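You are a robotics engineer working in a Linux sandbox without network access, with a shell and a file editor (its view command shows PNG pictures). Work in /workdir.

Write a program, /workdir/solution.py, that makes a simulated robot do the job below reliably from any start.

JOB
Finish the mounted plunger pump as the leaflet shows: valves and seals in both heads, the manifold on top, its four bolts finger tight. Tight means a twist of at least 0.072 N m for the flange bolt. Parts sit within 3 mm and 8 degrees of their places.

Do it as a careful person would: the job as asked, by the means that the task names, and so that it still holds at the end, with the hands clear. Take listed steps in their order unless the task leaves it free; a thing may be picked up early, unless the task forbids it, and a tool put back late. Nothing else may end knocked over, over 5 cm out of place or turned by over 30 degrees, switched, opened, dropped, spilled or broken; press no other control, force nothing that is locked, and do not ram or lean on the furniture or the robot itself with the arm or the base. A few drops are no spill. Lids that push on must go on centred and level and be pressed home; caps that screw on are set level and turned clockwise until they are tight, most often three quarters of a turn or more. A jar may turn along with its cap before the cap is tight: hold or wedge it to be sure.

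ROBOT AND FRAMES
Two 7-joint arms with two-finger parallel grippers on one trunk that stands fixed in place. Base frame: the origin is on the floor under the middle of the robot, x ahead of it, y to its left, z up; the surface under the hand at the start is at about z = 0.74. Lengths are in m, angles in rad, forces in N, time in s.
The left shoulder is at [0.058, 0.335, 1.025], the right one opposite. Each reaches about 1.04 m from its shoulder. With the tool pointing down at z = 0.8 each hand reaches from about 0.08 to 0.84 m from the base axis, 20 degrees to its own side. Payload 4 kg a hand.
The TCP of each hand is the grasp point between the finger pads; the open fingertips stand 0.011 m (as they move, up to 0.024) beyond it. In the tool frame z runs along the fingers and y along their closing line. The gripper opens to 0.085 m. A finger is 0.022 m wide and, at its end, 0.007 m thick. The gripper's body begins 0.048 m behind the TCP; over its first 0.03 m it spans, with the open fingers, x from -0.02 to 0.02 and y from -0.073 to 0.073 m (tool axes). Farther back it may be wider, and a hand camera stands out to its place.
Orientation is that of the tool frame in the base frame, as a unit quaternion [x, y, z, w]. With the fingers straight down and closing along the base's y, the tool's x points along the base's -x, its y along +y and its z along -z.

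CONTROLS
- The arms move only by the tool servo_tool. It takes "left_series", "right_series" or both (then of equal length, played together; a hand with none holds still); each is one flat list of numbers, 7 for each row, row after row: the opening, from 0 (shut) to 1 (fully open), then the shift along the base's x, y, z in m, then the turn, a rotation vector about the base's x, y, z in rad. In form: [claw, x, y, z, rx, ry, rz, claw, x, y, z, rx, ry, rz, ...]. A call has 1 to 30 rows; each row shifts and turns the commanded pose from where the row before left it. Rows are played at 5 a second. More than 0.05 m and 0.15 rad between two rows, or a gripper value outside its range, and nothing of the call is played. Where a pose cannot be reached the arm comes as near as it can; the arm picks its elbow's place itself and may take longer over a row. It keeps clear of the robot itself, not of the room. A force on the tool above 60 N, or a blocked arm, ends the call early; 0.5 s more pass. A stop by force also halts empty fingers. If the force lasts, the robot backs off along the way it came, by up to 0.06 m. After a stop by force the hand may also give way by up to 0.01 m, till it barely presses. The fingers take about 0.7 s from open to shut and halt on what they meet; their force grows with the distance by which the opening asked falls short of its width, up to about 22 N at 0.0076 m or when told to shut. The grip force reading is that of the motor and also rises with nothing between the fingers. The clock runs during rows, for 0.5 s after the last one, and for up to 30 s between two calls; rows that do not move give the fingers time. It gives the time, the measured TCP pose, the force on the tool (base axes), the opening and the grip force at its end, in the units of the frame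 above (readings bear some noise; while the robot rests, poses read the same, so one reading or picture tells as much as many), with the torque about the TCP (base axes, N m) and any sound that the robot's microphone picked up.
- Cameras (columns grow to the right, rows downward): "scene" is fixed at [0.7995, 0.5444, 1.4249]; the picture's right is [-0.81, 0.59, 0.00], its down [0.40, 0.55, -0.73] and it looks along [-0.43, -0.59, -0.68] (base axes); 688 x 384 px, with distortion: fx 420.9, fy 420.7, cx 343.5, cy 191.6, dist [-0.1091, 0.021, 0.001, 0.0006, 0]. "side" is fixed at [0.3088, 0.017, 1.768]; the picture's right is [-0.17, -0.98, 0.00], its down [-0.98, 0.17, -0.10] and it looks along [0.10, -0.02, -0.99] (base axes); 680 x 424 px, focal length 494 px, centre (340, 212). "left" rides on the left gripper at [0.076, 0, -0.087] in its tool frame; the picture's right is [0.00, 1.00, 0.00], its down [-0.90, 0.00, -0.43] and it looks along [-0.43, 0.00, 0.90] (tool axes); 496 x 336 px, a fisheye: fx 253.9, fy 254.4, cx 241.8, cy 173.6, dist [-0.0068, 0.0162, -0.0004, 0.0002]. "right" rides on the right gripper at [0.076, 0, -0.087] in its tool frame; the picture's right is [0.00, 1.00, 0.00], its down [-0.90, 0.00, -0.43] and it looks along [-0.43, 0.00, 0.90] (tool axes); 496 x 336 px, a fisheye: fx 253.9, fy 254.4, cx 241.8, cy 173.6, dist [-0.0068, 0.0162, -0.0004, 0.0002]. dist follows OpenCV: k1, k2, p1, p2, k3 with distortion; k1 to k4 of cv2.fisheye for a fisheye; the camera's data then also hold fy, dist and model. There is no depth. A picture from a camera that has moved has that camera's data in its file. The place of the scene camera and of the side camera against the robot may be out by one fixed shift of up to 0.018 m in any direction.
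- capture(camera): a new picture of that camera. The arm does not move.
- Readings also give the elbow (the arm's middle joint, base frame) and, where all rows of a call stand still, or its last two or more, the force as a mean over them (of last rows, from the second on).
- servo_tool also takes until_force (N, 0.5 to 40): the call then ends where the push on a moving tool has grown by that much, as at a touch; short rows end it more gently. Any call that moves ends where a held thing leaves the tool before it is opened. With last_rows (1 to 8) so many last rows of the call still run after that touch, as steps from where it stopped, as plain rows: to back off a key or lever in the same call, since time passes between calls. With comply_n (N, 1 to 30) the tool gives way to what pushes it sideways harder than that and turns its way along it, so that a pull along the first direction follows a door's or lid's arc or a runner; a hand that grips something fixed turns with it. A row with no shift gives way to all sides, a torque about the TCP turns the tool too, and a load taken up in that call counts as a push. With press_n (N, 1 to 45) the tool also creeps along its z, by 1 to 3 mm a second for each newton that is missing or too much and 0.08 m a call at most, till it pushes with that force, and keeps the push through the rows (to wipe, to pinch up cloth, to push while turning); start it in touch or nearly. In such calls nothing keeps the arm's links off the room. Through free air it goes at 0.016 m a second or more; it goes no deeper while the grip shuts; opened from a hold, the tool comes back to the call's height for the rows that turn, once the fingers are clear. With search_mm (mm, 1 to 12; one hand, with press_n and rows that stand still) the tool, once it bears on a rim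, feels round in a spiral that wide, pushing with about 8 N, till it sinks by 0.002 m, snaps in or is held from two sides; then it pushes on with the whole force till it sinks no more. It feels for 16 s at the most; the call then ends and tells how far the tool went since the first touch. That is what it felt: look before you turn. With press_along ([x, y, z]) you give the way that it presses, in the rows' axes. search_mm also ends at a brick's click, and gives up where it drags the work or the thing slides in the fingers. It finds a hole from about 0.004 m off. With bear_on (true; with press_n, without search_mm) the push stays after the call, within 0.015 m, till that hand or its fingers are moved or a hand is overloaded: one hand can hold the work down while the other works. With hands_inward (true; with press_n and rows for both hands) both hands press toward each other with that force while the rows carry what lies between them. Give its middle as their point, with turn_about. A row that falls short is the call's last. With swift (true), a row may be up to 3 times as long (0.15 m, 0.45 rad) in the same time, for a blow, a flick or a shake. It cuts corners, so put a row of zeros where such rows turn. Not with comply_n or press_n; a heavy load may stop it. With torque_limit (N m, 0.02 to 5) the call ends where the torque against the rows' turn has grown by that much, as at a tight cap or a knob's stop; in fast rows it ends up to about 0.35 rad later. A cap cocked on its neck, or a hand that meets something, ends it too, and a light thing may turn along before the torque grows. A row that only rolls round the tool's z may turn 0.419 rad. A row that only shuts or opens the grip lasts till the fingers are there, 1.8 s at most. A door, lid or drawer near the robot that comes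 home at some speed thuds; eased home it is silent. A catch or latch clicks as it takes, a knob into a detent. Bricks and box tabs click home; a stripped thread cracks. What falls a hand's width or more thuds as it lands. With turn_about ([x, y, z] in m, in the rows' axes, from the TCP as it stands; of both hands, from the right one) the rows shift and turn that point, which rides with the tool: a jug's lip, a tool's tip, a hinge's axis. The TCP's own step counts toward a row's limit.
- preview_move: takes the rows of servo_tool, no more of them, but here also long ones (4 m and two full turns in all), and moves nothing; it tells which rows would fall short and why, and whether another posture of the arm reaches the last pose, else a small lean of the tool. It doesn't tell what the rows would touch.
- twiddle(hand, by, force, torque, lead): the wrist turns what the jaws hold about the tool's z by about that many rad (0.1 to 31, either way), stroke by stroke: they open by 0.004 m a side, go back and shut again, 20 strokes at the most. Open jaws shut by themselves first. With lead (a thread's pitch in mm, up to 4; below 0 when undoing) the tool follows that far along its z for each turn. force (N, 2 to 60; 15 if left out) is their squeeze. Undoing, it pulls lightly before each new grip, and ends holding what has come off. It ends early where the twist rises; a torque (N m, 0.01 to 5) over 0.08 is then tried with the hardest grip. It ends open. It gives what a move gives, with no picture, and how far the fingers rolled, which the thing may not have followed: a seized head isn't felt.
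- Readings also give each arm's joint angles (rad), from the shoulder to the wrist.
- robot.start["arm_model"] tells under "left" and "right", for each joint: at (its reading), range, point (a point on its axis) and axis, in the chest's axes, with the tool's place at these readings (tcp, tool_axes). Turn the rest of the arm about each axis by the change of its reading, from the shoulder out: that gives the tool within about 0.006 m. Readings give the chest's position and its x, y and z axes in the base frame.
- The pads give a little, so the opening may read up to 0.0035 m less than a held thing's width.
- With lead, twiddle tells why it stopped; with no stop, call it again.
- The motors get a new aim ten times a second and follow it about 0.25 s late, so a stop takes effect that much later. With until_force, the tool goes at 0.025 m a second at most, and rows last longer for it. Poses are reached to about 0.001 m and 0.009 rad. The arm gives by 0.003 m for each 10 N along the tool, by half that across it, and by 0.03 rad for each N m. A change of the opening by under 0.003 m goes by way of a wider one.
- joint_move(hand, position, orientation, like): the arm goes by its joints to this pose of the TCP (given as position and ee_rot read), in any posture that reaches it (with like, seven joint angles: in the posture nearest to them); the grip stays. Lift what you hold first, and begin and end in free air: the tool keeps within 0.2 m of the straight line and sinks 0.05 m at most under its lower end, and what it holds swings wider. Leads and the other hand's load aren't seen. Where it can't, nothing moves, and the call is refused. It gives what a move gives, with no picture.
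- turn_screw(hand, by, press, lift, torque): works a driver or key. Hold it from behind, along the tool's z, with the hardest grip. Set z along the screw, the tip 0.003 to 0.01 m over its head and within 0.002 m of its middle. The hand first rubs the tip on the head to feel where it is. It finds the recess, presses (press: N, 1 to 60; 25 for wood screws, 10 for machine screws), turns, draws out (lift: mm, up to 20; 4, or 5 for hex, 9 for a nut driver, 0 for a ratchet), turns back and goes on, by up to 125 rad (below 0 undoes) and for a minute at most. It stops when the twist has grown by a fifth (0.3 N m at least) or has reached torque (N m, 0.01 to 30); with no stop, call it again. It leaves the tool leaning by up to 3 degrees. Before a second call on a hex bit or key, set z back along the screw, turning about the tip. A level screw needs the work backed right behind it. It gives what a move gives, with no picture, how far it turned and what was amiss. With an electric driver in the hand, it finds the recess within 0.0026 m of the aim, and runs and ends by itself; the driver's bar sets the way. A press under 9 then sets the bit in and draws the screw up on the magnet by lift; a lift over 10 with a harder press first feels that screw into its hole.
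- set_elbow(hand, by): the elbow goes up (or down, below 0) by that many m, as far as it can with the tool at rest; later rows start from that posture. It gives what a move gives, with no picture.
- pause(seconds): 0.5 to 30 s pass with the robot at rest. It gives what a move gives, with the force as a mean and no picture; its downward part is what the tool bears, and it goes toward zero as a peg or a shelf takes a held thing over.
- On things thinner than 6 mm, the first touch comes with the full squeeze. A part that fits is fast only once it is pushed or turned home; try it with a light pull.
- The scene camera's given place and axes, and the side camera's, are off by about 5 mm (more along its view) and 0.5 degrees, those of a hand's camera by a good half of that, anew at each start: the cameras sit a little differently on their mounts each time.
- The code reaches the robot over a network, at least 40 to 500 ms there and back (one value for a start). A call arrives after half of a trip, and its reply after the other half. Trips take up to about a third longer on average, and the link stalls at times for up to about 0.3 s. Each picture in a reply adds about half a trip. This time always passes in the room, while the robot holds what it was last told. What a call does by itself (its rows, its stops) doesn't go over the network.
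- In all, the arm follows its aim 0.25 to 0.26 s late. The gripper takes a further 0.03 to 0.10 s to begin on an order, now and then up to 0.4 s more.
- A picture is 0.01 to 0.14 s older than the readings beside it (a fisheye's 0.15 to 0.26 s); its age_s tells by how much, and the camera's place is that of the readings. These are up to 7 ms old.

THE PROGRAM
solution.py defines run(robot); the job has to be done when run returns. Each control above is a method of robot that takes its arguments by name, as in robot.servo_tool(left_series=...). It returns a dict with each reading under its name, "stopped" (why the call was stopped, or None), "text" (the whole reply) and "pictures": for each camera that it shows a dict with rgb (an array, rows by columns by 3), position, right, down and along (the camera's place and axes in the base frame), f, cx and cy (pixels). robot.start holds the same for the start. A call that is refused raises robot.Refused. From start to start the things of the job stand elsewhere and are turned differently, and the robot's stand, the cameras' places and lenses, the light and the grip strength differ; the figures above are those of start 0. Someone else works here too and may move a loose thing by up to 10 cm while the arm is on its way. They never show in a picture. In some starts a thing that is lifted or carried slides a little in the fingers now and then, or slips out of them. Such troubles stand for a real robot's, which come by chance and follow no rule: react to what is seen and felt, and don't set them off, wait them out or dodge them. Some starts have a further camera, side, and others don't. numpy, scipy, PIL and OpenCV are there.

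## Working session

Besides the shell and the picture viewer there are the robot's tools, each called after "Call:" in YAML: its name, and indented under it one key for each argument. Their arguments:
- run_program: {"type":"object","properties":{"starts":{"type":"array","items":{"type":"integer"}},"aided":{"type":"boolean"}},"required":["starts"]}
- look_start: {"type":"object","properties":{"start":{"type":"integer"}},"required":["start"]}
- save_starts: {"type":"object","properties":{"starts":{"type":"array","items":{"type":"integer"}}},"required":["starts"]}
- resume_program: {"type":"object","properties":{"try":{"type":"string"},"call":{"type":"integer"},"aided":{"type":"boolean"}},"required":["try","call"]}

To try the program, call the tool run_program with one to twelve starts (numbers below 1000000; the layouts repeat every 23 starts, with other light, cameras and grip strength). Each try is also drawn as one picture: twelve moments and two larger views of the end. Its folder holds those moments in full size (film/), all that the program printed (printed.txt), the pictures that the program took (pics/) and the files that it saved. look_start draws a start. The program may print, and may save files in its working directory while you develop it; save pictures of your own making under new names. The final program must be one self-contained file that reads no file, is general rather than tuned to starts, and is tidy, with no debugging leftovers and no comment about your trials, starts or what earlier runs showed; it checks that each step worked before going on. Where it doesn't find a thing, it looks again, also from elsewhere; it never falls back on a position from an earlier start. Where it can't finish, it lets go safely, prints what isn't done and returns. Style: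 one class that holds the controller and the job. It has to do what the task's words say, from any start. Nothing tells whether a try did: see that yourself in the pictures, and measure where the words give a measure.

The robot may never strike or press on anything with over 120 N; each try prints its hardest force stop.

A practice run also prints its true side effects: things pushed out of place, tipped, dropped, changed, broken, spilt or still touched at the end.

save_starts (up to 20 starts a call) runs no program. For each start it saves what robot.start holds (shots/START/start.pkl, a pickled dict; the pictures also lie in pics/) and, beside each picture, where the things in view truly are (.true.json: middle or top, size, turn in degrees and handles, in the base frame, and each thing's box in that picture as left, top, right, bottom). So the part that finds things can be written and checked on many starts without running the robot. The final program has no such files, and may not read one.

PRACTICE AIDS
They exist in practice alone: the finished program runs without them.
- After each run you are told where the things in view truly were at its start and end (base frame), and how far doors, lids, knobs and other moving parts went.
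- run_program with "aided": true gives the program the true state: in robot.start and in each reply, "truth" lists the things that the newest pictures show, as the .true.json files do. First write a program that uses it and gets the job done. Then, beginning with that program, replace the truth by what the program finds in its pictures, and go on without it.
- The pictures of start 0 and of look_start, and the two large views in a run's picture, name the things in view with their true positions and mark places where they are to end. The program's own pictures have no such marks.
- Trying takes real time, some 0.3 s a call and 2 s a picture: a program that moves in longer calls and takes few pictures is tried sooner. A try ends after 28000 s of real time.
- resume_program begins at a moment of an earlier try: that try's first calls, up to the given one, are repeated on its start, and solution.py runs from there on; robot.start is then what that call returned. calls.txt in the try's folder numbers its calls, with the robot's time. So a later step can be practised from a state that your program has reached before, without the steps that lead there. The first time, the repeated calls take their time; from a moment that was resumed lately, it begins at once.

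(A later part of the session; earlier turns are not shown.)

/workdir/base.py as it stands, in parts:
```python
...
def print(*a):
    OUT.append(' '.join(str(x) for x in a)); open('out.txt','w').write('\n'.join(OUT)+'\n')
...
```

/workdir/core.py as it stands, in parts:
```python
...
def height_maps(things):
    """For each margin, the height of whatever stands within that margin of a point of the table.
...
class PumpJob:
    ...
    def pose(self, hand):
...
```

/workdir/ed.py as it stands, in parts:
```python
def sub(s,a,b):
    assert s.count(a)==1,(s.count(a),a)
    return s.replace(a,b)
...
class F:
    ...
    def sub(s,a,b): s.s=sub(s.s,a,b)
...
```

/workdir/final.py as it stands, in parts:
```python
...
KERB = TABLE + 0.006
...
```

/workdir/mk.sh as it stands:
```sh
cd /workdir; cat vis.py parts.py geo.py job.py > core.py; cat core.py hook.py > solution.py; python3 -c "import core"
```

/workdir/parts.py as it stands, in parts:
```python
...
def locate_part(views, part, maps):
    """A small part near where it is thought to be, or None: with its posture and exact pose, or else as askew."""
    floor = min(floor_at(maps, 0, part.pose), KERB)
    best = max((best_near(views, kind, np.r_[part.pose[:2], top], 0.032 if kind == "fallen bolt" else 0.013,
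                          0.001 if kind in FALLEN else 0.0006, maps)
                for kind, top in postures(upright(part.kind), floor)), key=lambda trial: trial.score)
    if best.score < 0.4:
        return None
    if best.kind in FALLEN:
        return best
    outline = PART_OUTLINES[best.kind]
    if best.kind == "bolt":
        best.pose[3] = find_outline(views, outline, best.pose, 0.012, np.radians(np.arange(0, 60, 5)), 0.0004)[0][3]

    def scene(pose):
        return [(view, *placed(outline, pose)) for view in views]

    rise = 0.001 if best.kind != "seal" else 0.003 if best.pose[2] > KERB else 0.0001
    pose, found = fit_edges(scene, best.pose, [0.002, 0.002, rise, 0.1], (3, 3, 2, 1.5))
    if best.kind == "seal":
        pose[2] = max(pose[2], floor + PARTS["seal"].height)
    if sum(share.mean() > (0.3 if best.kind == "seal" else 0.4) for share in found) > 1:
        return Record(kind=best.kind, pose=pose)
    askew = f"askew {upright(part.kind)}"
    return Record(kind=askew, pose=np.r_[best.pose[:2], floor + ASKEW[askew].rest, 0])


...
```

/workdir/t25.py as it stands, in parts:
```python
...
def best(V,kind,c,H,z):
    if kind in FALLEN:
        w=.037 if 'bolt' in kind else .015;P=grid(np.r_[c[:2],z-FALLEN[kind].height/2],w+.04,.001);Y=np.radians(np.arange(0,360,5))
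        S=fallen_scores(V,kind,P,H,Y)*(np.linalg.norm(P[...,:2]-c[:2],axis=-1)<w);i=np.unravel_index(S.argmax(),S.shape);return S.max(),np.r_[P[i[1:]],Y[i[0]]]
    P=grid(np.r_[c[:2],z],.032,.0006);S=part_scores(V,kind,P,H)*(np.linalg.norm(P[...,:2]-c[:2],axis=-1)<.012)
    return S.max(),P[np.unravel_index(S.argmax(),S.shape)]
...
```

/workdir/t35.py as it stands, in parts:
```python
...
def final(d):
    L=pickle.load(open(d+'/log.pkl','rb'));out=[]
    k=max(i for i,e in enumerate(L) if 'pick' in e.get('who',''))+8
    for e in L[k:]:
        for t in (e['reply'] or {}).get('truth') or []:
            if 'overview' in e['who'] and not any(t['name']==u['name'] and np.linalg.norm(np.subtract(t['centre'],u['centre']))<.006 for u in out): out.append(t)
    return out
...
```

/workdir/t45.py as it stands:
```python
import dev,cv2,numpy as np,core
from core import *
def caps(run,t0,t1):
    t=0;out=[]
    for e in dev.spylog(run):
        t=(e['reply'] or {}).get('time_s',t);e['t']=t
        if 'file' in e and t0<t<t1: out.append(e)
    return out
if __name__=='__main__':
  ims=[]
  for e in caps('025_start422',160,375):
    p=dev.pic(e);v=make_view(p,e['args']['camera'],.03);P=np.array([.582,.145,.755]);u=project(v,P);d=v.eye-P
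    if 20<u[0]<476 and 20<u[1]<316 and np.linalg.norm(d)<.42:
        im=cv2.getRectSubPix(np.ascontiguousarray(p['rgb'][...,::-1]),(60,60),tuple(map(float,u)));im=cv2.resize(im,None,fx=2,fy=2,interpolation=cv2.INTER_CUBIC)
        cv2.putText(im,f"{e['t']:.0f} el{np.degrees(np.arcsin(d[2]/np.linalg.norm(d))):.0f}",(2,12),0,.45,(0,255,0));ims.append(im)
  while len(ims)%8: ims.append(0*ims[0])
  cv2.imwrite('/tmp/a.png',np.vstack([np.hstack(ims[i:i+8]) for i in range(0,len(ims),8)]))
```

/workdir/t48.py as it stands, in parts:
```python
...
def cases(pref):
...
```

Call:
run_program:
  starts: [511,512,513,514,515,516,518,519,521,522]

```text
start 511: the program ran to its end; ended at 967 s after 434 calls; force stops 0; side effects: none; picture: runs/031_start511/film.png
truly, at the start (base frame, m): blue suction valve middle [0.408, 0.131, 0.75], turned -76.0 degrees; white delivery valve middle [0.548, 0.23, 0.75], turned -83.0 degrees; black port seal middle [0.485, 0.267, 0.753], turned -90.0 degrees; blue suction valve middle [0.415, 0.165, 0.75], turned 96.0 degrees; white delivery valve middle [0.514, 0.172, 0.75], turned 115.0 degrees; black port seal middle [0.485, 0.313, 0.753], turned -90.0 degrees; delivery manifold middle [0.299, 0.066, 0.764], turned -88.0 degrees; flange bolt middle [0.337, -0.194, 0.761], turned -11.0 degrees; flange bolt middle [0.445, -0.154, 0.761], turned 57.0 degrees; flange bolt middle [0.574, -0.198, 0.761], turned -133.0 degrees; flange bolt middle [0.308, -0.423, 0.761], turned -63.0 degrees; drilled bolt block middle [0.455, -0.3, 0.754], turned -90.0 degrees; red valve dish middle [0.445, 0.29, 0.746], turned -90.0 degrees; pump leaflet middle [0.75, 0.118, 0.873], turned -110.0 degrees
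truly, at the end (base frame, m): blue suction valve middle [0.525, -0.121, 0.803], turned -87.0 degrees; white delivery valve middle [0.525, -0.121, 0.822], turned -90.0 degrees; black port seal middle [0.525, -0.121, 0.823], turned -91.0 degrees; blue suction valve middle [0.525, 0.121, 0.803], turned 82.0 degrees; white delivery valve middle [0.525, 0.121, 0.822], turned 111.0 degrees; black port seal middle [0.524, 0.121, 0.823], turned -92.0 degrees; delivery manifold middle [0.525, -0.017, 0.845], turned -90.0 degrees; flange bolt middle [0.552, 0.121, 0.833], turned -32.0 degrees; flange bolt middle [0.498, -0.121, 0.833], turned 38.0 degrees; flange bolt middle [0.498, 0.121, 0.833], turned -152.0 degrees; flange bolt middle [0.552, -0.121, 0.833], turned -83.0 degrees; drilled bolt block middle [0.455, -0.3, 0.754], turned -90.0 degrees; red valve dish middle [0.445, 0.29, 0.746], turned -90.0 degrees
[  961.8] The pump is finished.

start 512: the program ran to its end; ended at 1204 s after 489 calls; force stops 0; side effects: none; picture: runs/031_start512/film.png
truly, at the start (base frame, m): blue suction valve middle [0.353, 0.007, 0.75], turned -153.0 degrees; white delivery valve middle [0.371, 0.277, 0.75], turned 138.0 degrees; black port seal middle [0.58, 0.246, 0.753], turned -99.0 degrees; blue suction valve middle [0.539, 0.148, 0.75], turned -162.0 degrees; white delivery valve middle [0.591, 0.436, 0.75], turned -74.0 degrees; black port seal middle [0.587, 0.292, 0.753], turned -99.0 degrees; delivery manifold middle [0.417, -0.018, 0.764], turned -90.0 degrees; flange bolt middle [0.481, -0.131, 0.761], turned 0.0 degrees; flange bolt middle [0.613, -0.239, 0.761], turned -127.0 degrees; flange bolt middle [0.488, -0.033, 0.761],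 turned -49.0 degrees; flange bolt middle [0.524, -0.173, 0.761], turned 52.0 degrees; red valve dish middle [0.544, 0.275, 0.746], turned -99.0 degrees; drilled bolt block middle [0.579, -0.297, 0.754], turned -74.0 degrees
truly, at the end (base frame, m): blue suction valve middle [0.625, -0.121, 0.803], turned -157.0 degrees; white delivery valve middle [0.625, 0.121, 0.822], turned 148.0 degrees; black port seal middle [0.625, -0.121, 0.823], turned -84.0 degrees; blue suction valve middle [0.625, 0.121, 0.803], turned -155.0 degrees; black port seal middle [0.625, 0.121, 0.823], turned -97.0 degrees; delivery manifold middle [0.626, -0.017, 0.845], turned -90.0 degrees; flange bolt middle [0.652, 0.121, 0.833], turned -23.0 degrees; flange bolt middle [0.598, -0.121, 0.833], turned -154.0 degrees; flange bolt middle [0.598, 0.121, 0.833], turned -85.0 degrees; flange bolt middle [0.652, -0.121, 0.833], turned 26.0 degrees; drilled bolt block middle [0.579, -0.297, 0.754], turned -74.0 degrees; red valve dish middle [0.544, 0.275, 0.746], turned -99.0 degrees
[ 1198.5] The pump is finished.

start 513: the program ran to its end; ended at 1212 s after 497 calls; force stops 0; side effects: none; picture: runs/031_start513/film.png
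truly, at the start (base frame, m): blue suction valve middle [0.545, 0.404, 0.75], turned -56.0 degrees; white delivery valve middle [0.514, 0.149, 0.75], turned 47.0 degrees; black port seal middle [0.595, 0.269, 0.753], turned -94.0 degrees; blue suction valve middle [0.584, 0.152, 0.75], turned -62.0 degrees; white delivery valve middle [0.521, 0.096, 0.75], turned 133.0 degrees; black port seal middle [0.598, 0.315, 0.753], turned -94.0 degrees; delivery manifold middle [0.393, 0.02, 0.764], turned -91.0 degrees; flange bolt middle [0.524, -0.116, 0.761], turned 42.0 degrees; flange bolt middle [0.471, -0.361, 0.761], turned -110.0 degrees; flange bolt middle [0.472, -0.041, 0.761], turned 123.0 degrees; flange bolt middle [0.522, -0.169, 0.761], turned -132.0 degrees; red valve dish middle [0.556, 0.295, 0.746], turned -94.0 degrees; pump leaflet middle [0.771, 0.132, 0.873], turned -87.0 degrees; drilled bolt block middle [0.555, -0.3, 0.754], turned -90.0 degrees
truly, at the end (base frame, m): blue suction valve middle [0.625, -0.121, 0.803], turned -23.0 degrees; white delivery valve middle [0.625, -0.121, 0.822], turned 60.0 degrees; black port seal middle [0.625, -0.121, 0.823], turned -86.0 degrees; blue suction valve middle [0.625, 0.121, 0.803], turned -64.0 degrees; white delivery valve middle [0.625, 0.121, 0.822], turned 145.0 degrees; black port seal middle [0.624, 0.12, 0.823], turned -93.0 degrees; delivery manifold middle [0.625, -0.018, 0.845], turned -90.0 degrees; flange bolt middle [0.598, 0.121, 0.833], turned 21.0 degrees; flange bolt middle [0.652, -0.121, 0.833], turned -131.0 degrees; flange bolt middle [0.652, 0.121, 0.833], turned 101.0 degrees; flange bolt middle [0.598, -0.121, 0.833], turned -149.0 degrees; drilled bolt block middle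 [0.555, -0.3, 0.754], turned -90.0 degrees; red valve dish middle [0.556, 0.295, 0.746], turned -94.0 degrees
[ 1206.0] The pump is finished.

start 514: the program ran to its end; ended at 1347 s after 494 calls; force stops 0; side effects: none; picture: runs/031_start514/film.png
truly, at the start (base frame, m): blue suction valve middle [0.609, 0.42, 0.75], turned 60.0 degrees; white delivery valve middle [0.506, 0.215, 0.753], turned 166.0 degrees; black port seal middle [0.541, 0.263, 0.753], turned -87.0 degrees; blue suction valve middle [0.632, 0.196, 0.75], turned 59.0 degrees; white delivery valve middle [0.434, 0.133, 0.75], turned 55.0 degrees; black port seal middle [0.539, 0.309, 0.753], turned -87.0 degrees; delivery manifold middle [0.349, -0.048, 0.764], turned 87.0 degrees; flange bolt middle [0.581, -0.244, 0.761], turned -68.0 degrees; flange bolt middle [0.546, -0.154, 0.761], turned 13.0 degrees; flange bolt middle [0.627, -0.087, 0.761], turned 120.0 degrees; flange bolt middle [0.701, -0.311, 0.761], turned 4.0 degrees; red valve dish middle [0.5, 0.284, 0.746], turned -87.0 degrees; drilled bolt block middle [0.505, -0.3, 0.754], turned -90.0 degrees; pump leaflet middle [0.796, 0.095, 0.873], turned -89.0 degrees
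truly, at the end (base frame, m): white delivery valve middle [0.575, 0.121, 0.822], turned -168.0 degrees; black port seal middle [0.574, 0.121, 0.823], turned -78.0 degrees; blue suction valve middle [0.575, 0.121, 0.803], turned 66.0 degrees; white delivery valve middle [0.575, -0.12, 0.822], turned 79.0 degrees; black port seal middle [0.575, -0.121, 0.823], turned -80.0 degrees; delivery manifold middle [0.575, -0.017, 0.845], turned -90.0 degrees; flange bolt middle [0.548, -0.121, 0.833], turned -81.0 degrees; flange bolt middle [0.602, -0.121, 0.833], turned -22.0 degrees; flange bolt middle [0.548, 0.121, 0.833], turned 51.0 degrees; flange bolt middle [0.602, 0.121, 0.833], turned -11.0 degrees; drilled bolt block middle [0.505, -0.3, 0.754], turned -90.0 degrees; red valve dish middle [0.5, 0.284, 0.746], turned -87.0 degrees
[ 1341.7] The pump is finished.

start 515: the program ran to its end; ended at 997 s after 432 calls; force stops 0; side effects: none; picture: runs/031_start515/film.png
truly, at the start (base frame, m): blue suction valve middle [0.563, 0.335, 0.75], turned 141.0 degrees; white delivery valve middle [0.336, 0.325, 0.75], turned -168.0 degrees; black port seal middle [0.485, 0.317, 0.753], turned -90.0 degrees; blue suction valve middle [0.371, 0.085, 0.75], turned -31.0 degrees; white delivery valve middle [0.396, 0.492, 0.75], turned -109.0 degrees; black port seal middle [0.485, 0.363, 0.753], turned -90.0 degrees; delivery manifold middle [0.288, 0.11, 0.764], turned -91.0 degrees; flange bolt middle [0.408, -0.045, 0.761], turned 49.0 degrees; flange bolt middle [0.552, -0.233, 0.761], turned 37.0 degrees; flange bolt middle [0.356, -0.174, 0.761], turned -62.0 degrees; flange bolt middle [0.527, -0.315, 0.761], turned 110.0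 degrees; red valve dish middle [0.445, 0.34, 0.746], turned -90.0 degrees; drilled bolt block middle [0.455, -0.25, 0.754], turned -90.0 degrees; pump leaflet middle [0.763, 0.127, 0.873], turned -106.0 degrees
truly, at the end (base frame, m): blue suction valve middle [0.525, -0.071, 0.803], turned 140.0 degrees; blue suction valve middle [0.525, 0.171, 0.803], turned -39.0 degrees; white delivery valve middle [0.525, 0.171, 0.822], turned -99.0 degrees; black port seal middle [0.525, -0.071, 0.823], turned -95.0 degrees; delivery manifold middle [0.525, 0.033, 0.845], turned -90.0 degrees; flange bolt middle [0.498, 0.171, 0.833], turned 19.0 degrees; flange bolt middle [0.498, -0.071, 0.833], turned 10.0 degrees; flange bolt middle [0.552, 0.171, 0.833], turned -98.0 degrees; flange bolt middle [0.552, -0.071, 0.833], turned 91.0 degrees; red valve dish middle [0.445, 0.34, 0.746], turned -90.0 degrees; drilled bolt block middle [0.455, -0.25, 0.754], turned -90.0 degrees
[  991.7] The pump is finished.

start 516: the program ran to its end; ended at 1013 s after 431 calls; force stops 0; side effects: none; picture: runs/031_start516/film.png
truly, at the start (base frame, m): blue suction valve middle [0.319, 0.158, 0.75], turned -133.0 degrees; white delivery valve middle [0.325, 0.011, 0.75], turned -147.0 degrees; black port seal middle [0.55, 0.229, 0.753], turned -68.0 degrees; blue suction valve middle [0.506, 0.201, 0.754], turned -32.0 degrees; white delivery valve middle [0.673, 0.111, 0.75], turned -60.0 degrees; black port seal middle [0.533, 0.272, 0.753], turned -68.0 degrees; delivery manifold middle [0.423, -0.092, 0.764], turned -99.0 degrees; flange bolt middle [0.39, -0.341, 0.761], turned -118.0 degrees; flange bolt middle [0.322, -0.236, 0.761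], turned -110.0 degrees; flange bolt middle [0.566, -0.264, 0.761], turned 19.0 degrees; flange bolt middle [0.43, -0.322, 0.761], turned -164.0 degrees; red valve dish middle [0.505, 0.236, 0.746], turned -68.0 degrees; drilled bolt block middle [0.505, -0.35, 0.754], turned -90.0 degrees
truly, at the end (base frame, m): blue suction valve middle [0.575, -0.171, 0.803], turned -132.0 degrees; white delivery valve middle [0.575, -0.171, 0.822], turned -147.0 degrees; white delivery valve middle [0.575, 0.071, 0.822], turned -58.0 degrees; black port seal middle [0.574, 0.071, 0.823], turned -72.0 degrees; delivery manifold middle [0.574, -0.067, 0.845], turned -90.0 degrees; flange bolt middle [0.602, 0.071, 0.833], turned -133.0 degrees; flange bolt middle [0.602, -0.171, 0.833], turned -134.0 degrees; flange bolt middle [0.548, 0.071, 0.833], turned -4.0 degrees; flange bolt middle [0.548, -0.171, 0.833], turned 167.0 degrees; drilled bolt block middle [0.505, -0.35, 0.754], turned -90.0 degrees; red valve dish middle [0.504, 0.236, 0.746], turned -68.0 degrees
[ 1007.3] The pump is finished.

start 518: the program ran to its end; ended at 1125 s after 462 calls; force stops 0; side effects: none; picture: runs/031_start518/film.png
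truly, at the start (base frame, m): blue suction valve middle [0.562, 0.127, 0.75], turned 1.0 degrees; white delivery valve middle [0.375, 0.249, 0.75], turned -103.0 degrees; black port seal middle [0.639, 0.304, 0.753], turned -79.0 degrees; blue suction valve middle [0.609, 0.284, 0.754], turned -171.0 degrees; white delivery valve middle [0.554, 0.191, 0.75], turned 111.0 degrees; black port seal middle [0.631, 0.349, 0.753], turned -79.0 degrees; delivery manifold middle [0.391, 0.034, 0.764], turned 95.0 degrees; flange bolt middle [0.689, -0.166, 0.761], turned -158.0 degrees; flange bolt middle [0.533, -0.193, 0.761], turned 80.0 degrees; flange bolt middle [0.373, -0.201, 0.761], turned 67.0 degrees; flange bolt middle [0.601, -0.176, 0.761], turned 74.0 degrees; drilled bolt block middle [0.555, -0.3, 0.754], turned -90.0 degrees; red valve dish middle [0.596, 0.319, 0.746], turned -79.0 degrees; pump leaflet middle [0.844, 0.115, 0.873], turned -87.0 degrees
truly, at the end (base frame, m): blue suction valve middle [0.625, 0.121, 0.803], turned -13.0 degrees; white delivery valve middle [0.625, -0.121, 0.822], turned -103.0 degrees; white delivery valve middle [0.625, 0.122, 0.822], turned 113.0 degrees; delivery manifold middle [0.624, -0.016, 0.845], turned -90.0 degrees; flange bolt middle [0.598, -0.121, 0.833], turned -177.0 degrees; flange bolt middle [0.652, 0.121, 0.833], turned 64.0 degrees; flange bolt middle [0.652, -0.121, 0.833], turned 52.0 degrees; flange bolt middle [0.598, 0.121, 0.833], turned 114.0 degrees; drilled bolt block middle [0.554, -0.3, 0.754], turned -89.0 degrees; red valve dish middle [0.596, 0.32, 0.746], turned -79.0 degrees
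[ 1120.0] The pump is finished.

start 519: the program ran to its end; ended at 1028 s after 453 calls; force stops 0; side effects: none; picture: runs/031_start519/film.png
truly, at the start (base frame, m): blue suction valve middle [0.412, 0.119, 0.75], turned 78.0 degrees; white delivery valve middle [0.519, 0.14, 0.75], turned -177.0 degrees; black port seal middle [0.478, 0.243, 0.753], turned -88.0 degrees; blue suction valve middle [0.46, 0.12, 0.75], turned -100.0 degrees; white delivery valve middle [0.646, 0.2, 0.75], turned 123.0 degrees; black port seal middle [0.476, 0.289, 0.753], turned -88.0 degrees; delivery manifold middle [0.318, -0.037, 0.764], turned 85.0 degrees; flange bolt middle [0.553, -0.305, 0.761], turned 3.0 degrees; flange bolt middle [0.349, -0.269, 0.761], turned -106.0 degrees; flange bolt middle [0.426, -0.161, 0.761], turned -85.0 degrees; flange bolt middle [0.589, -0.405, 0.761], turned -14.0 degrees; drilled bolt block middle [0.455, -0.35, 0.754], turned -90.0 degrees; red valve dish middle [0.438, 0.265, 0.746], turned -88.0 degrees; pump leaflet middle [0.738, -0.102, 0.873], turned -73.0 degrees
truly, at the end (base frame, m): blue suction valve middle [0.525, -0.171, 0.803], turned 86.0 degrees; white delivery valve middle [0.525, -0.171, 0.822], turned -170.0 degrees; black port seal middle [0.525, 0.072, 0.823], turned -82.0 degrees; blue suction valve middle [0.525, 0.071, 0.803], turned -95.0 degrees; white delivery valve middle [0.525, 0.071, 0.822], turned 122.0 degrees; black port seal middle [0.525, -0.17, 0.823], turned -84.0 degrees; delivery manifold middle [0.524, -0.067, 0.845], turned -90.0 degrees; flange bolt middle [0.552, -0.171, 0.833], turned -20.0 degrees; flange bolt middle [0.498, -0.171, 0.833],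 turned -120.0 degrees; flange bolt middle [0.498, 0.071, 0.833], turned -88.0 degrees; flange bolt middle [0.552, 0.071, 0.833], turned -39.0 degrees; drilled bolt block middle [0.455, -0.35, 0.754], turned -90.0 degrees; red valve dish middle [0.437, 0.265, 0.746], turned -88.0 degrees
[ 1023.3] The pump is finished.

start 521: the program ran to its end; ended at 1224 s after 438 calls; force stops 0; side effects: none; picture: runs/031_start521/film.png
truly, at the start (base frame, m): blue suction valve middle [0.724, 0.351, 0.75], turned 65.0 degrees; white delivery valve middle [0.585, 0.25, 0.75], turned 94.0 degrees; black port seal middle [0.532, 0.343, 0.753], turned -95.0 degrees; blue suction valve middle [0.548, 0.496, 0.75], turned -76.0 degrees; white delivery valve middle [0.633, 0.304, 0.75], turned 76.0 degrees; black port seal middle [0.536, 0.389, 0.753], turned -95.0 degrees; delivery manifold middle [0.422, 0.08, 0.764], turned 96.0 degrees; flange bolt middle [0.661, -0.123, 0.761], turned 67.0 degrees; flange bolt middle [0.601, -0.087, 0.761], turned -52.0 degrees; flange bolt middle [0.57, -0.052, 0.761], turned -6.0 degrees; flange bolt middle [0.484, -0.161, 0.761], turned -6.0 degrees; red valve dish middle [0.494, 0.369, 0.746], turned -95.0 degrees; drilled bolt block middle [0.555, -0.2, 0.754], turned -90.0 degrees
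truly, at the end (base frame, m): blue suction valve middle [0.625, 0.221, 0.803], turned 72.0 degrees; white delivery valve middle [0.625, 0.221, 0.822], turned 127.0 degrees; white delivery valve middle [0.625, -0.021, 0.822], turned 122.0 degrees; delivery manifold middle [0.626, 0.083, 0.845], turned -90.0 degrees; flange bolt middle [0.598, -0.021, 0.833], turned 48.0 degrees; flange bolt middle [0.598, 0.221, 0.833], turned -72.0 degrees; flange bolt middle [0.652, 0.221, 0.833], turned -31.0 degrees; flange bolt middle [0.652, -0.021, 0.833], turned -34.0 degrees; red valve dish middle [0.494, 0.369, 0.746], turned -95.0 degrees; drilled bolt block middle [0.555, -0.2, 0.754], turned -90.0 degrees
[ 1218.6] The pump is finished.

start 522: the program ran to its end; ended at 966 s after 433 calls; force stops 0; side effects: none; picture: runs/031_start522/film.png
truly, at the start (base frame, m): blue suction valve middle [0.424, 0.309, 0.754], turned -78.0 degrees; white delivery valve middle [0.293, 0.391, 0.75], turned -49.0 degrees; black port seal middle [0.508, 0.328, 0.753], turned -95.0 degrees; blue suction valve middle [0.41, 0.156, 0.75], turned 124.0 degrees; white delivery valve middle [0.275, 0.323, 0.75], turned 80.0 degrees; black port seal middle [0.512, 0.374, 0.753], turned -95.0 degrees; delivery manifold middle [0.313, 0.054, 0.764], turned -84.0 degrees; flange bolt middle [0.585, -0.324, 0.761], turned -177.0 degrees; flange bolt middle [0.618, -0.064, 0.761], turned -36.0 degrees; flange bolt middle [0.477, -0.099, 0.761], turned -130.0 degrees; flange bolt middle [0.412, -0.049, 0.761], turned -118.0 degrees; red valve dish middle [0.471, 0.354, 0.746], turned -95.0 degrees; drilled bolt block middle [0.455, -0.25, 0.754], turned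 -90.0 degrees
truly, at the end (base frame, m): blue suction valve middle [0.525, 0.171, 0.803], turned -90.0 degrees; white delivery valve middle [0.525, -0.071, 0.822], turned -38.0 degrees; black port seal middle [0.525, 0.171, 0.823], turned -96.0 degrees; white delivery valve middle [0.525, 0.171, 0.822], turned 81.0 degrees; black port seal middle [0.526, -0.071, 0.823], turned -96.0 degrees; delivery manifold middle [0.525, 0.033, 0.845], turned -90.0 degrees; flange bolt middle [0.552, -0.071, 0.833], turned 158.0 degrees; flange bolt middle [0.498, -0.071, 0.833], turned -53.0 degrees; flange bolt middle [0.498, 0.171, 0.833], turned -154.0 degrees; flange bolt middle [0.552, 0.171, 0.833], turned -153.0 degrees; red valve dish middle [0.471, 0.354, 0.746], turned -95.0 degrees; drilled bolt block middle [0.455, -0.25, 0.754], turned -90.0 degrees
[  961.2] The pump is finished.
```

```bash
cd /workdir; cat > ck.sh <<'E'
for d in runs/$1_*; do echo "== ${d##*start}: $(grep -E '#touch|#blue|#seated' $d/out.txt | sed -E 's/^\[[^]]*\] #//; s/touch //; s/ +/ /g; s/blue ([0-9].[0-9]{1,2})[0-9]*/B\1/' | tr '\n' ' ')"; grep -E "Trouble|Trying|Traceback|#room|#slid" $d/out.txt | cut -c1-110; done
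E
sh ck.sh 031; grep -h "located seal" runs/031_*/out.txt | sed -E 's/.*array\(\[([^]]*)\]\), .seal.*/\1/' | awk -F, '{printf "%s ", $3}'
```

```text
== 511: -0.3 B1.0 0.1 B1.0 -0.3 -0.1 -0.3 -0.2 -0.3 0.0 -0.2 -0.1 seated [ 1.4 0.6 -0.1 -3.7] -0.1 -0.2 -0.2 -0.2 0.4 0.4 0.5 0.5 
== 512: 0.1 B1.0 -0.2 B1.0 -0.1 -0.6 -0.1 -0.1 -0.3 0.0 -0.3 -0.4 seated [ 0.7 0.5 -0.4 -0.5] -0.0 -0.1 -0.1 -0.2 0.5 0.5 0.4 0.2 
== 513: -0.0 B1.0 0.0 B1.0 -0.2 -0.4 -0.2 -0.1 -0.3 -0.1 -0.2 -0.3 seated [-0.4 -1.7 0.2 1.8] -0.1 -0.1 0.0 -0.1 0.3 0.4 0.5 0.4 
[  392.3] Trouble: a move ended early (stopped in row 8 (left hand): the held thing left the tool; the command
== 514: -0.1 B1.0 0.0 B1.0 -0.4 0.0 -0.3 0.0 -0.1 -0.1 -0.5 -0.3 seated [-1.8 1.1 -0.1 -0. ] -0.1 0.0 -0.0 -0.2 0.3 0.4 0.4 0.3 
[  144.6] Trouble: the blue suction valve has been moved.
== 515: -0.1 B1.0 -0.1 B1.0 -0.1 -0.3 -0.3 0.0 -0.4 -0.1 -0.1 -0.2 seated [-0.3 0.1 -0.3 2.7] -0.1 0.2 -0.1 -0.0 0.3 0.3 0.4 0.4 
== 516: -0.2 B1.0 -0.2 B1.0 -0.4 -0.3 -0.4 -0.2 -0.2 -0.1 -0.2 -0.2 seated [-1.1 0.6 -0.5 0.1] 0.0 0.2 0.0 0.0 0.4 0.5 0.4 0.3 
== 518: 0.1 B1.0 0.0 B1.0 -0.3 -0.2 -0.2 -0.2 -0.3 -0.1 -0.1 0.2 seated [-0.5 1.3 -0.2 2. ] 0.0 -0.1 0.0 -0.2 0.3 0.4 0.5 0.5 
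== 519: -0.1 B1.0 -0.1 B1.0 -0.2 -0.1 -0.1 -0.1 -0.2 -0.3 -0.3 -0.1 seated [-0.5 1. 0.5 1.9] -0.2 -0.2 -0.1 0.0 0.5 0.5 0.2 0.7 
== 521: -0.2 B1.0 0.1 B1.0 -0.2 -0.1 0.0 -0.3 -0.1 -0.1 -0.3 -0.2 seated [ 1.4 1.2 -0.1 0.3] -0.3 -0.1 0.1 -0.3 0.4 0.2 0.5 0.4 
== 522: -0.1 B1.0 -0.1 B1.0 -0.2 -0.2 -0.2 -0.0 -0.2 -0.2 -0.2 -0.2 seated [-0.3 0.5 -0.4 2.8] -0.2 -0.1 -0.2 -0.1 0.4 0.4 0.4 0.4 
 -0.6  -1.4  -3.6  0.3  -1.    0.7  -0.8   0.2   0.6  0.7  -3.7  -0.1  -0.5   0.   -0.9  -0.9   0.4  -1.1  0.1  -0.2 
```

```bash
cd /workdir && awk '{t=$0; sub(/^\[ */,"",t); t=t+0; if(t>340 && t<560) print}' runs/031_start513/out.txt | cut -c1-220; python3 lv.py 031_start513 375 400; grep -H "located seal" runs/031_*/out.txt | grep -E -- "-3\.[67]\]" | cut -c1-170
```

```text
[  344.5] #at pick [ 0.1  0.1  0.4  0.3 -4.5] 0.0246
[  350.1] #insert [0.3 0.5 8.1 2.4 1.2]
[  354.9] #search [ 0.1  0.7 -0.8  4.2  0.2] : it sank and bears again, or is held from two sides; the comm
[  361.1] #touch -0.3
[  367.9] #touch -0.1
[  380.1] #located manifold (array([ 0.3933,  0.0378,  0.7639, -0.0127]), array([ 1.3,  1.5, -0.1]), 'manifold')
[  380.1] #plan manifold 0.34 [ 0.393 -0.     0.75   1.558  0.   ] left t0.000 t1.571 o-0.038 d0.014 w0.015 s0.000 o0.029 c0.000
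[  389.9] #at pick [ 0.6  0.6 -0.9 -1.4 -1.4] 0.0148
[  392.3] Trouble: a move ended early (stopped in row 8 (left hand): the held thing left the tool; the commanded pose is now the measured one).
[  432.4] # block [ 0.554  -0.2997  0.768   0.    ] 0.85
[  432.4] # dish [0.5585 0.2958 0.753  0.    ] 0.72
[  432.4] #manifold [ 0.389   0.0363  0.764  -0.0349] 0.56
[  432.4] #parts bolt [ 0.523 -0.116] 0.72 bolt [ 0.522 -0.169] 0.71 bolt [ 0.471 -0.361] 0.70 bolt [ 0.472 -0.042] 0.69
[  432.4] #parts bolt [ 0.523 -0.116] 0.72 bolt [ 0.522 -0.169] 0.71 bolt [ 0.471 -0.361] 0.70 bolt [ 0.472 -0.042] 0.69
[  462.2] #located manifold (array([ 0.3891,  0.0373,  0.7639, -0.0225]), array([ 0.1,  0.9, -0.1]), 'manifold')
[  462.2] #plan manifold 0.11 [ 3.880e-01 -1.000e-03  7.500e-01 -1.593e+00  0.000e+00] right t0.000 t-1.571 o0.038 d0.014 w0.015 s0.000 o0.029 c0.000
[  470.9] #at pick [ 0.4  0.8  0.2  2.7 -0. ] 0.0148
[  477.7] #insert [ 1.6  0.4  4.1 -5.6  0. ]
[  486.8] #search [-0.6 -2.  -0.3  2.9 -1.4] ): it sank and bears again, or is held from two sides; the com
[  493.6] #touch -0.2
[  511.9] #touch -0.3
[  516.9] #seated [-0.4 -1.7  0.2  1.8]
[  529.4] #located bolt (array([ 0.4706, -0.3614,  0.7817,  0.7019]), array([ 0.1, -0.5, -1.3]), 'bolt')
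[  529.4] #plan bolt 0.1 [ 0.471 -0.361  0.771 -1.916  0.   ] right t0.000 t1.571 o0.000 d0.011 w0.013 s0.000 o0.027 c0.000
[  542.9] #at pick [ 0.1  1.5  0.1  2.7 -2.8] 0.013
[  551.4] #insert [-0.1  0.7 -0.4 -3.7 -2.8]
[  557.5] #touch -0.1
158 376.8 move<glide<travel<look<loc l n18 [392.5  -0.2 833.7] [88.9  0.2] w21.9 g0 F[ 0.   0.6 -0.2] T[-2.  0. -2.] 
159 376.8 capture<look<locate<prepar l
160 380.1 move<glide<travel<look<loc l n9 [394.6 243.4 832.6] [89.2 -0.2] w21.9 g0 F[ 0.6  0.2 -0.6] T[-2.  1.  1.] 
161 380.1 capture<look<locate<prepar l
162 382.5 move<glide<hover<pick<carr l n3 [393.9 244.  832.7] [89.2 -0.2] w21.9 g0 F[-0.9  0.8  0.3] T[ 3.  0. -2.] 
163 385.1 move<glide<travel<hover<pi l n9 [392.1   1.1 799.7] [89.2  0.1] w28.9 g0 F[-0.5  0.6 -0.7] T[ 3. -3. -4.] 
164 385.1 capture<pick<carry<fetch<f l
165 388.7 move<feel<pick<carry<fetch l n11 [393.3   0.5 749.1] [89.2  0.1] w28.9 g0 F[-0.4  0.   0.3] T[ 0. -1.  1.] 
166 389.9 still<set_opening<pick<car l n1 [393.4   0.4 749. ] [89.2 -0.1] w14.8 g24 F[-1.   1.   0.4] T[ 8. 11.  0.] 
167 392.3 move<glide<travel<lower<in l n19 [392.5   0.1 863.6] [89.2 -0.4] w0.0 g20 F[0.3 0.9 1. ] T[-2.  1.  0.] in row 8 (left hand): the held thing left the tool; th
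168 393.5 still<set_opening<put_down l n1 [392.3  -0.  862.4] [89.2 -0.3] w7.9 g0 F[ 0.4  0.  -0.4] T[ 3.  1. -2.] 
169 397.2 move<glide<travel<park<ove l n14 [349.9 448.4 982.1] [89.  -0.2] w7.9 g0 F[0.4 0.3 1.2] T[ 2. -1.  2.] 
runs/031_start512/out.txt:[  360.5] #located seal (array([5.800e-01, 2.451e-01, 7.524e-01, 1.000e-04]), array([-0.9, -0.1, -3.6]), 'seal')
runs/031_start516/out.txt:[  261.5] #located seal (array([ 0.5501,  0.2291,  0.7523, -0.    ]), array([ 0.4, -0.7, -3.7]), 'seal')
```

```bash
cd /workdir && cat > t54.py <<'E'
from t48 import *
orig=core.fit_edges;R=[0]
def fe(scene,g,spread,re):
    spread=list(spread)
    if R[0]: spread[2]=R[0]
    return orig(scene,g,spread,re)
core.fit_edges=fe
out={r:[] for r in (0,.001,.0003,.0001)}
for pref in ('030','031','026'):
  for run,t,p,g,dish,vs,es in cases(pref):
    maps=height_maps([Record(kind='dish',pose=dish)])
    for r in out:
        R[0]=r;x=core.locate_part(vs,Record(kind='seal',pose=g),maps);out[r].append((*x.pose[:3],x.kind=='seal'))
b=np.array(out[0])
for r,v in out.items():
    v=np.array(v);print(r,len(v),v[:,3].sum(),(np.percentile(v[:,2],[0,5,50,95,100])*1000).round(1),np.abs(v-b)[:,:2].max().round(4))
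E
python3 t54.py
```

```text
0 61 61.0 [752.4 754.6 755.8 757.  757.2] 0.0
0.001 61 61.0 [755.  755.3 756.  756.5 756.7] 0.0003
0.0003 61 61.0 [755.9 755.9 756.  756.1 756.1] 0.0006
0.0001 61 61.0 [756. 756. 756. 756. 756.] 0.0006
```

```bash
cd /workdir && python3 - <<'E'
from ed import F
with F('parts.py') as f:
    f.sub('''    rise = 0.001 if best.kind != "seal" else 0.003 if best.pose[2] > KERB else 0.0001
''','''    rise = 0.001 if best.pose[2] > KERB else 0.0001
''')
E
sh mk.sh; cat strip.py; python3 strip.py; python3 - <<'E'
import ast,re,collections
src=open('/workdir/final.py').read();t=ast.parse(src)
names=collections.Counter(re.findall(r'[A-Za-z_]\w*',src))
defs=set()
for n in ast.walk(t):
    if isinstance(n,(ast.FunctionDef,ast.ClassDef)): defs.add(n.name)
    if isinstance(n,ast.Name) and isinstance(n.ctx,ast.Store): defs.add(n.id)
    if isinstance(n,ast.alias): defs.add(n.asname or n.name)
    if isinstance(n,ast.Attribute) and isinstance(n.ctx,ast.Store): defs.add(n.attr)
    if isinstance(n,ast.keyword) and n.arg: defs.add(n.arg)
print('once:',[d for d in defs if names[d]==1])
for f in ast.walk(t):
    if isinstance(f,ast.FunctionDef):
        st={n.id for n in ast.walk(f) if isinstance(n,ast.Name) and isinstance(n.ctx,ast.Store)}|{a.arg for a in f.args.args}
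        ld={n.id for n in ast.walk(f) if isinstance(n,ast.Name) and isinstance(n.ctx,ast.Load)}
        u=st-ld-{'_'}
        if u: print(f.name,u)
print(len(src.splitlines()),[l for l in src.splitlines() if 'print(' in l or 'open(' in l])
print([l for l in src.splitlines() if '#' in l])
E
```

```text
# final.py = core.py without the development lines
lines=[l for l in open('core.py') if not l.lstrip().startswith("print('#") and not l.rstrip().endswith('# dev')]
open('final.py','w').write(''.join(lines))
for i,l in enumerate(lines,1):
    if len(l.rstrip('\n'))>120: print('long',i,len(l)-1,l.strip()[:60])
import ast;ast.parse(''.join(lines));print(len(lines),'lines')
1906 lines
once: ['fx', 'until_force', 'f_scale', '__init__', 'order', 'x_scale', 'orientation', 'loss', 'torque_limit', 'press_along', 'press_n', 'search_mm']
1906 ['        print(f"Trying again: the {NAMES[seat.kind]} sits badly.")', '                print(f"Trouble: {trouble}.")', '            print("The pump is finished.")', '            print(f"Not finished ({trouble}). Still to fit: {unfitted}. Bolts not tight: {4 - len(self.tight)}.")', '            print(f"The hand is not clear: {trouble}.")']
['# Sizes of the things to fit. width: between the jaws; depth: of the fingertips below the top; rest: height of the top', '# over the table; seat and rim: heights of the top, and of the rim that it enters, over the head flanges;', '# step: between the yaws at which it can be gripped.', '# Parts that lie on their side. Their pose is over a point NECK from their top end, with x toward their foot.', '# pieces: colour, length and radius of each; rise: the angle that stands them up.', '# Parts that lean at some unknown angle; the jaws may meet them at anything from their width up to SPAN.', '# What a quarter turn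 toward upright makes of a part.', '# ---------------------------------------------------------------- the small parts', "# ---------------------------------------------------------------- the pump's and the manifold's ends", '# ---------------------------------------------------------------- shapes and clearance', 'MARGINS = {0: 8.0, 2: 3.0, 4: 1.0, 7: 0.3, 11: 0.0}  # sideways room in mm, and the cost of having no more', '# ---------------------------------------------------------------- the arms', "# A hand's pose is (x, y, z, yaw, tilt): the point between the fingertips, the turn about the vertical (not wrapped),", '# and the lean about the closing line. At yaw 0 and tilt 0 the fingers point down and the camera is nearest the robot.', '# ---------------------------------------------------------------- grips', "# A grip tells how a hand holds an upright thing: the hand's tilt, its turn against the thing, the offset of the", "# fingertips from the thing's middle along the hand's heading, their depth below its top, the thing's width between", '# them, the opening to come with, and the skew by which the closing jaws will turn the thing.', '# ---------------------------------------------------------------- the job', '# The cost of a grip above which room is made first, and the cost of moving a thing out of the way.', '    # ---- moving', '    # ---- looking', '    # ---- handling', '    # ---- checking', '    # ---- the steps']
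```

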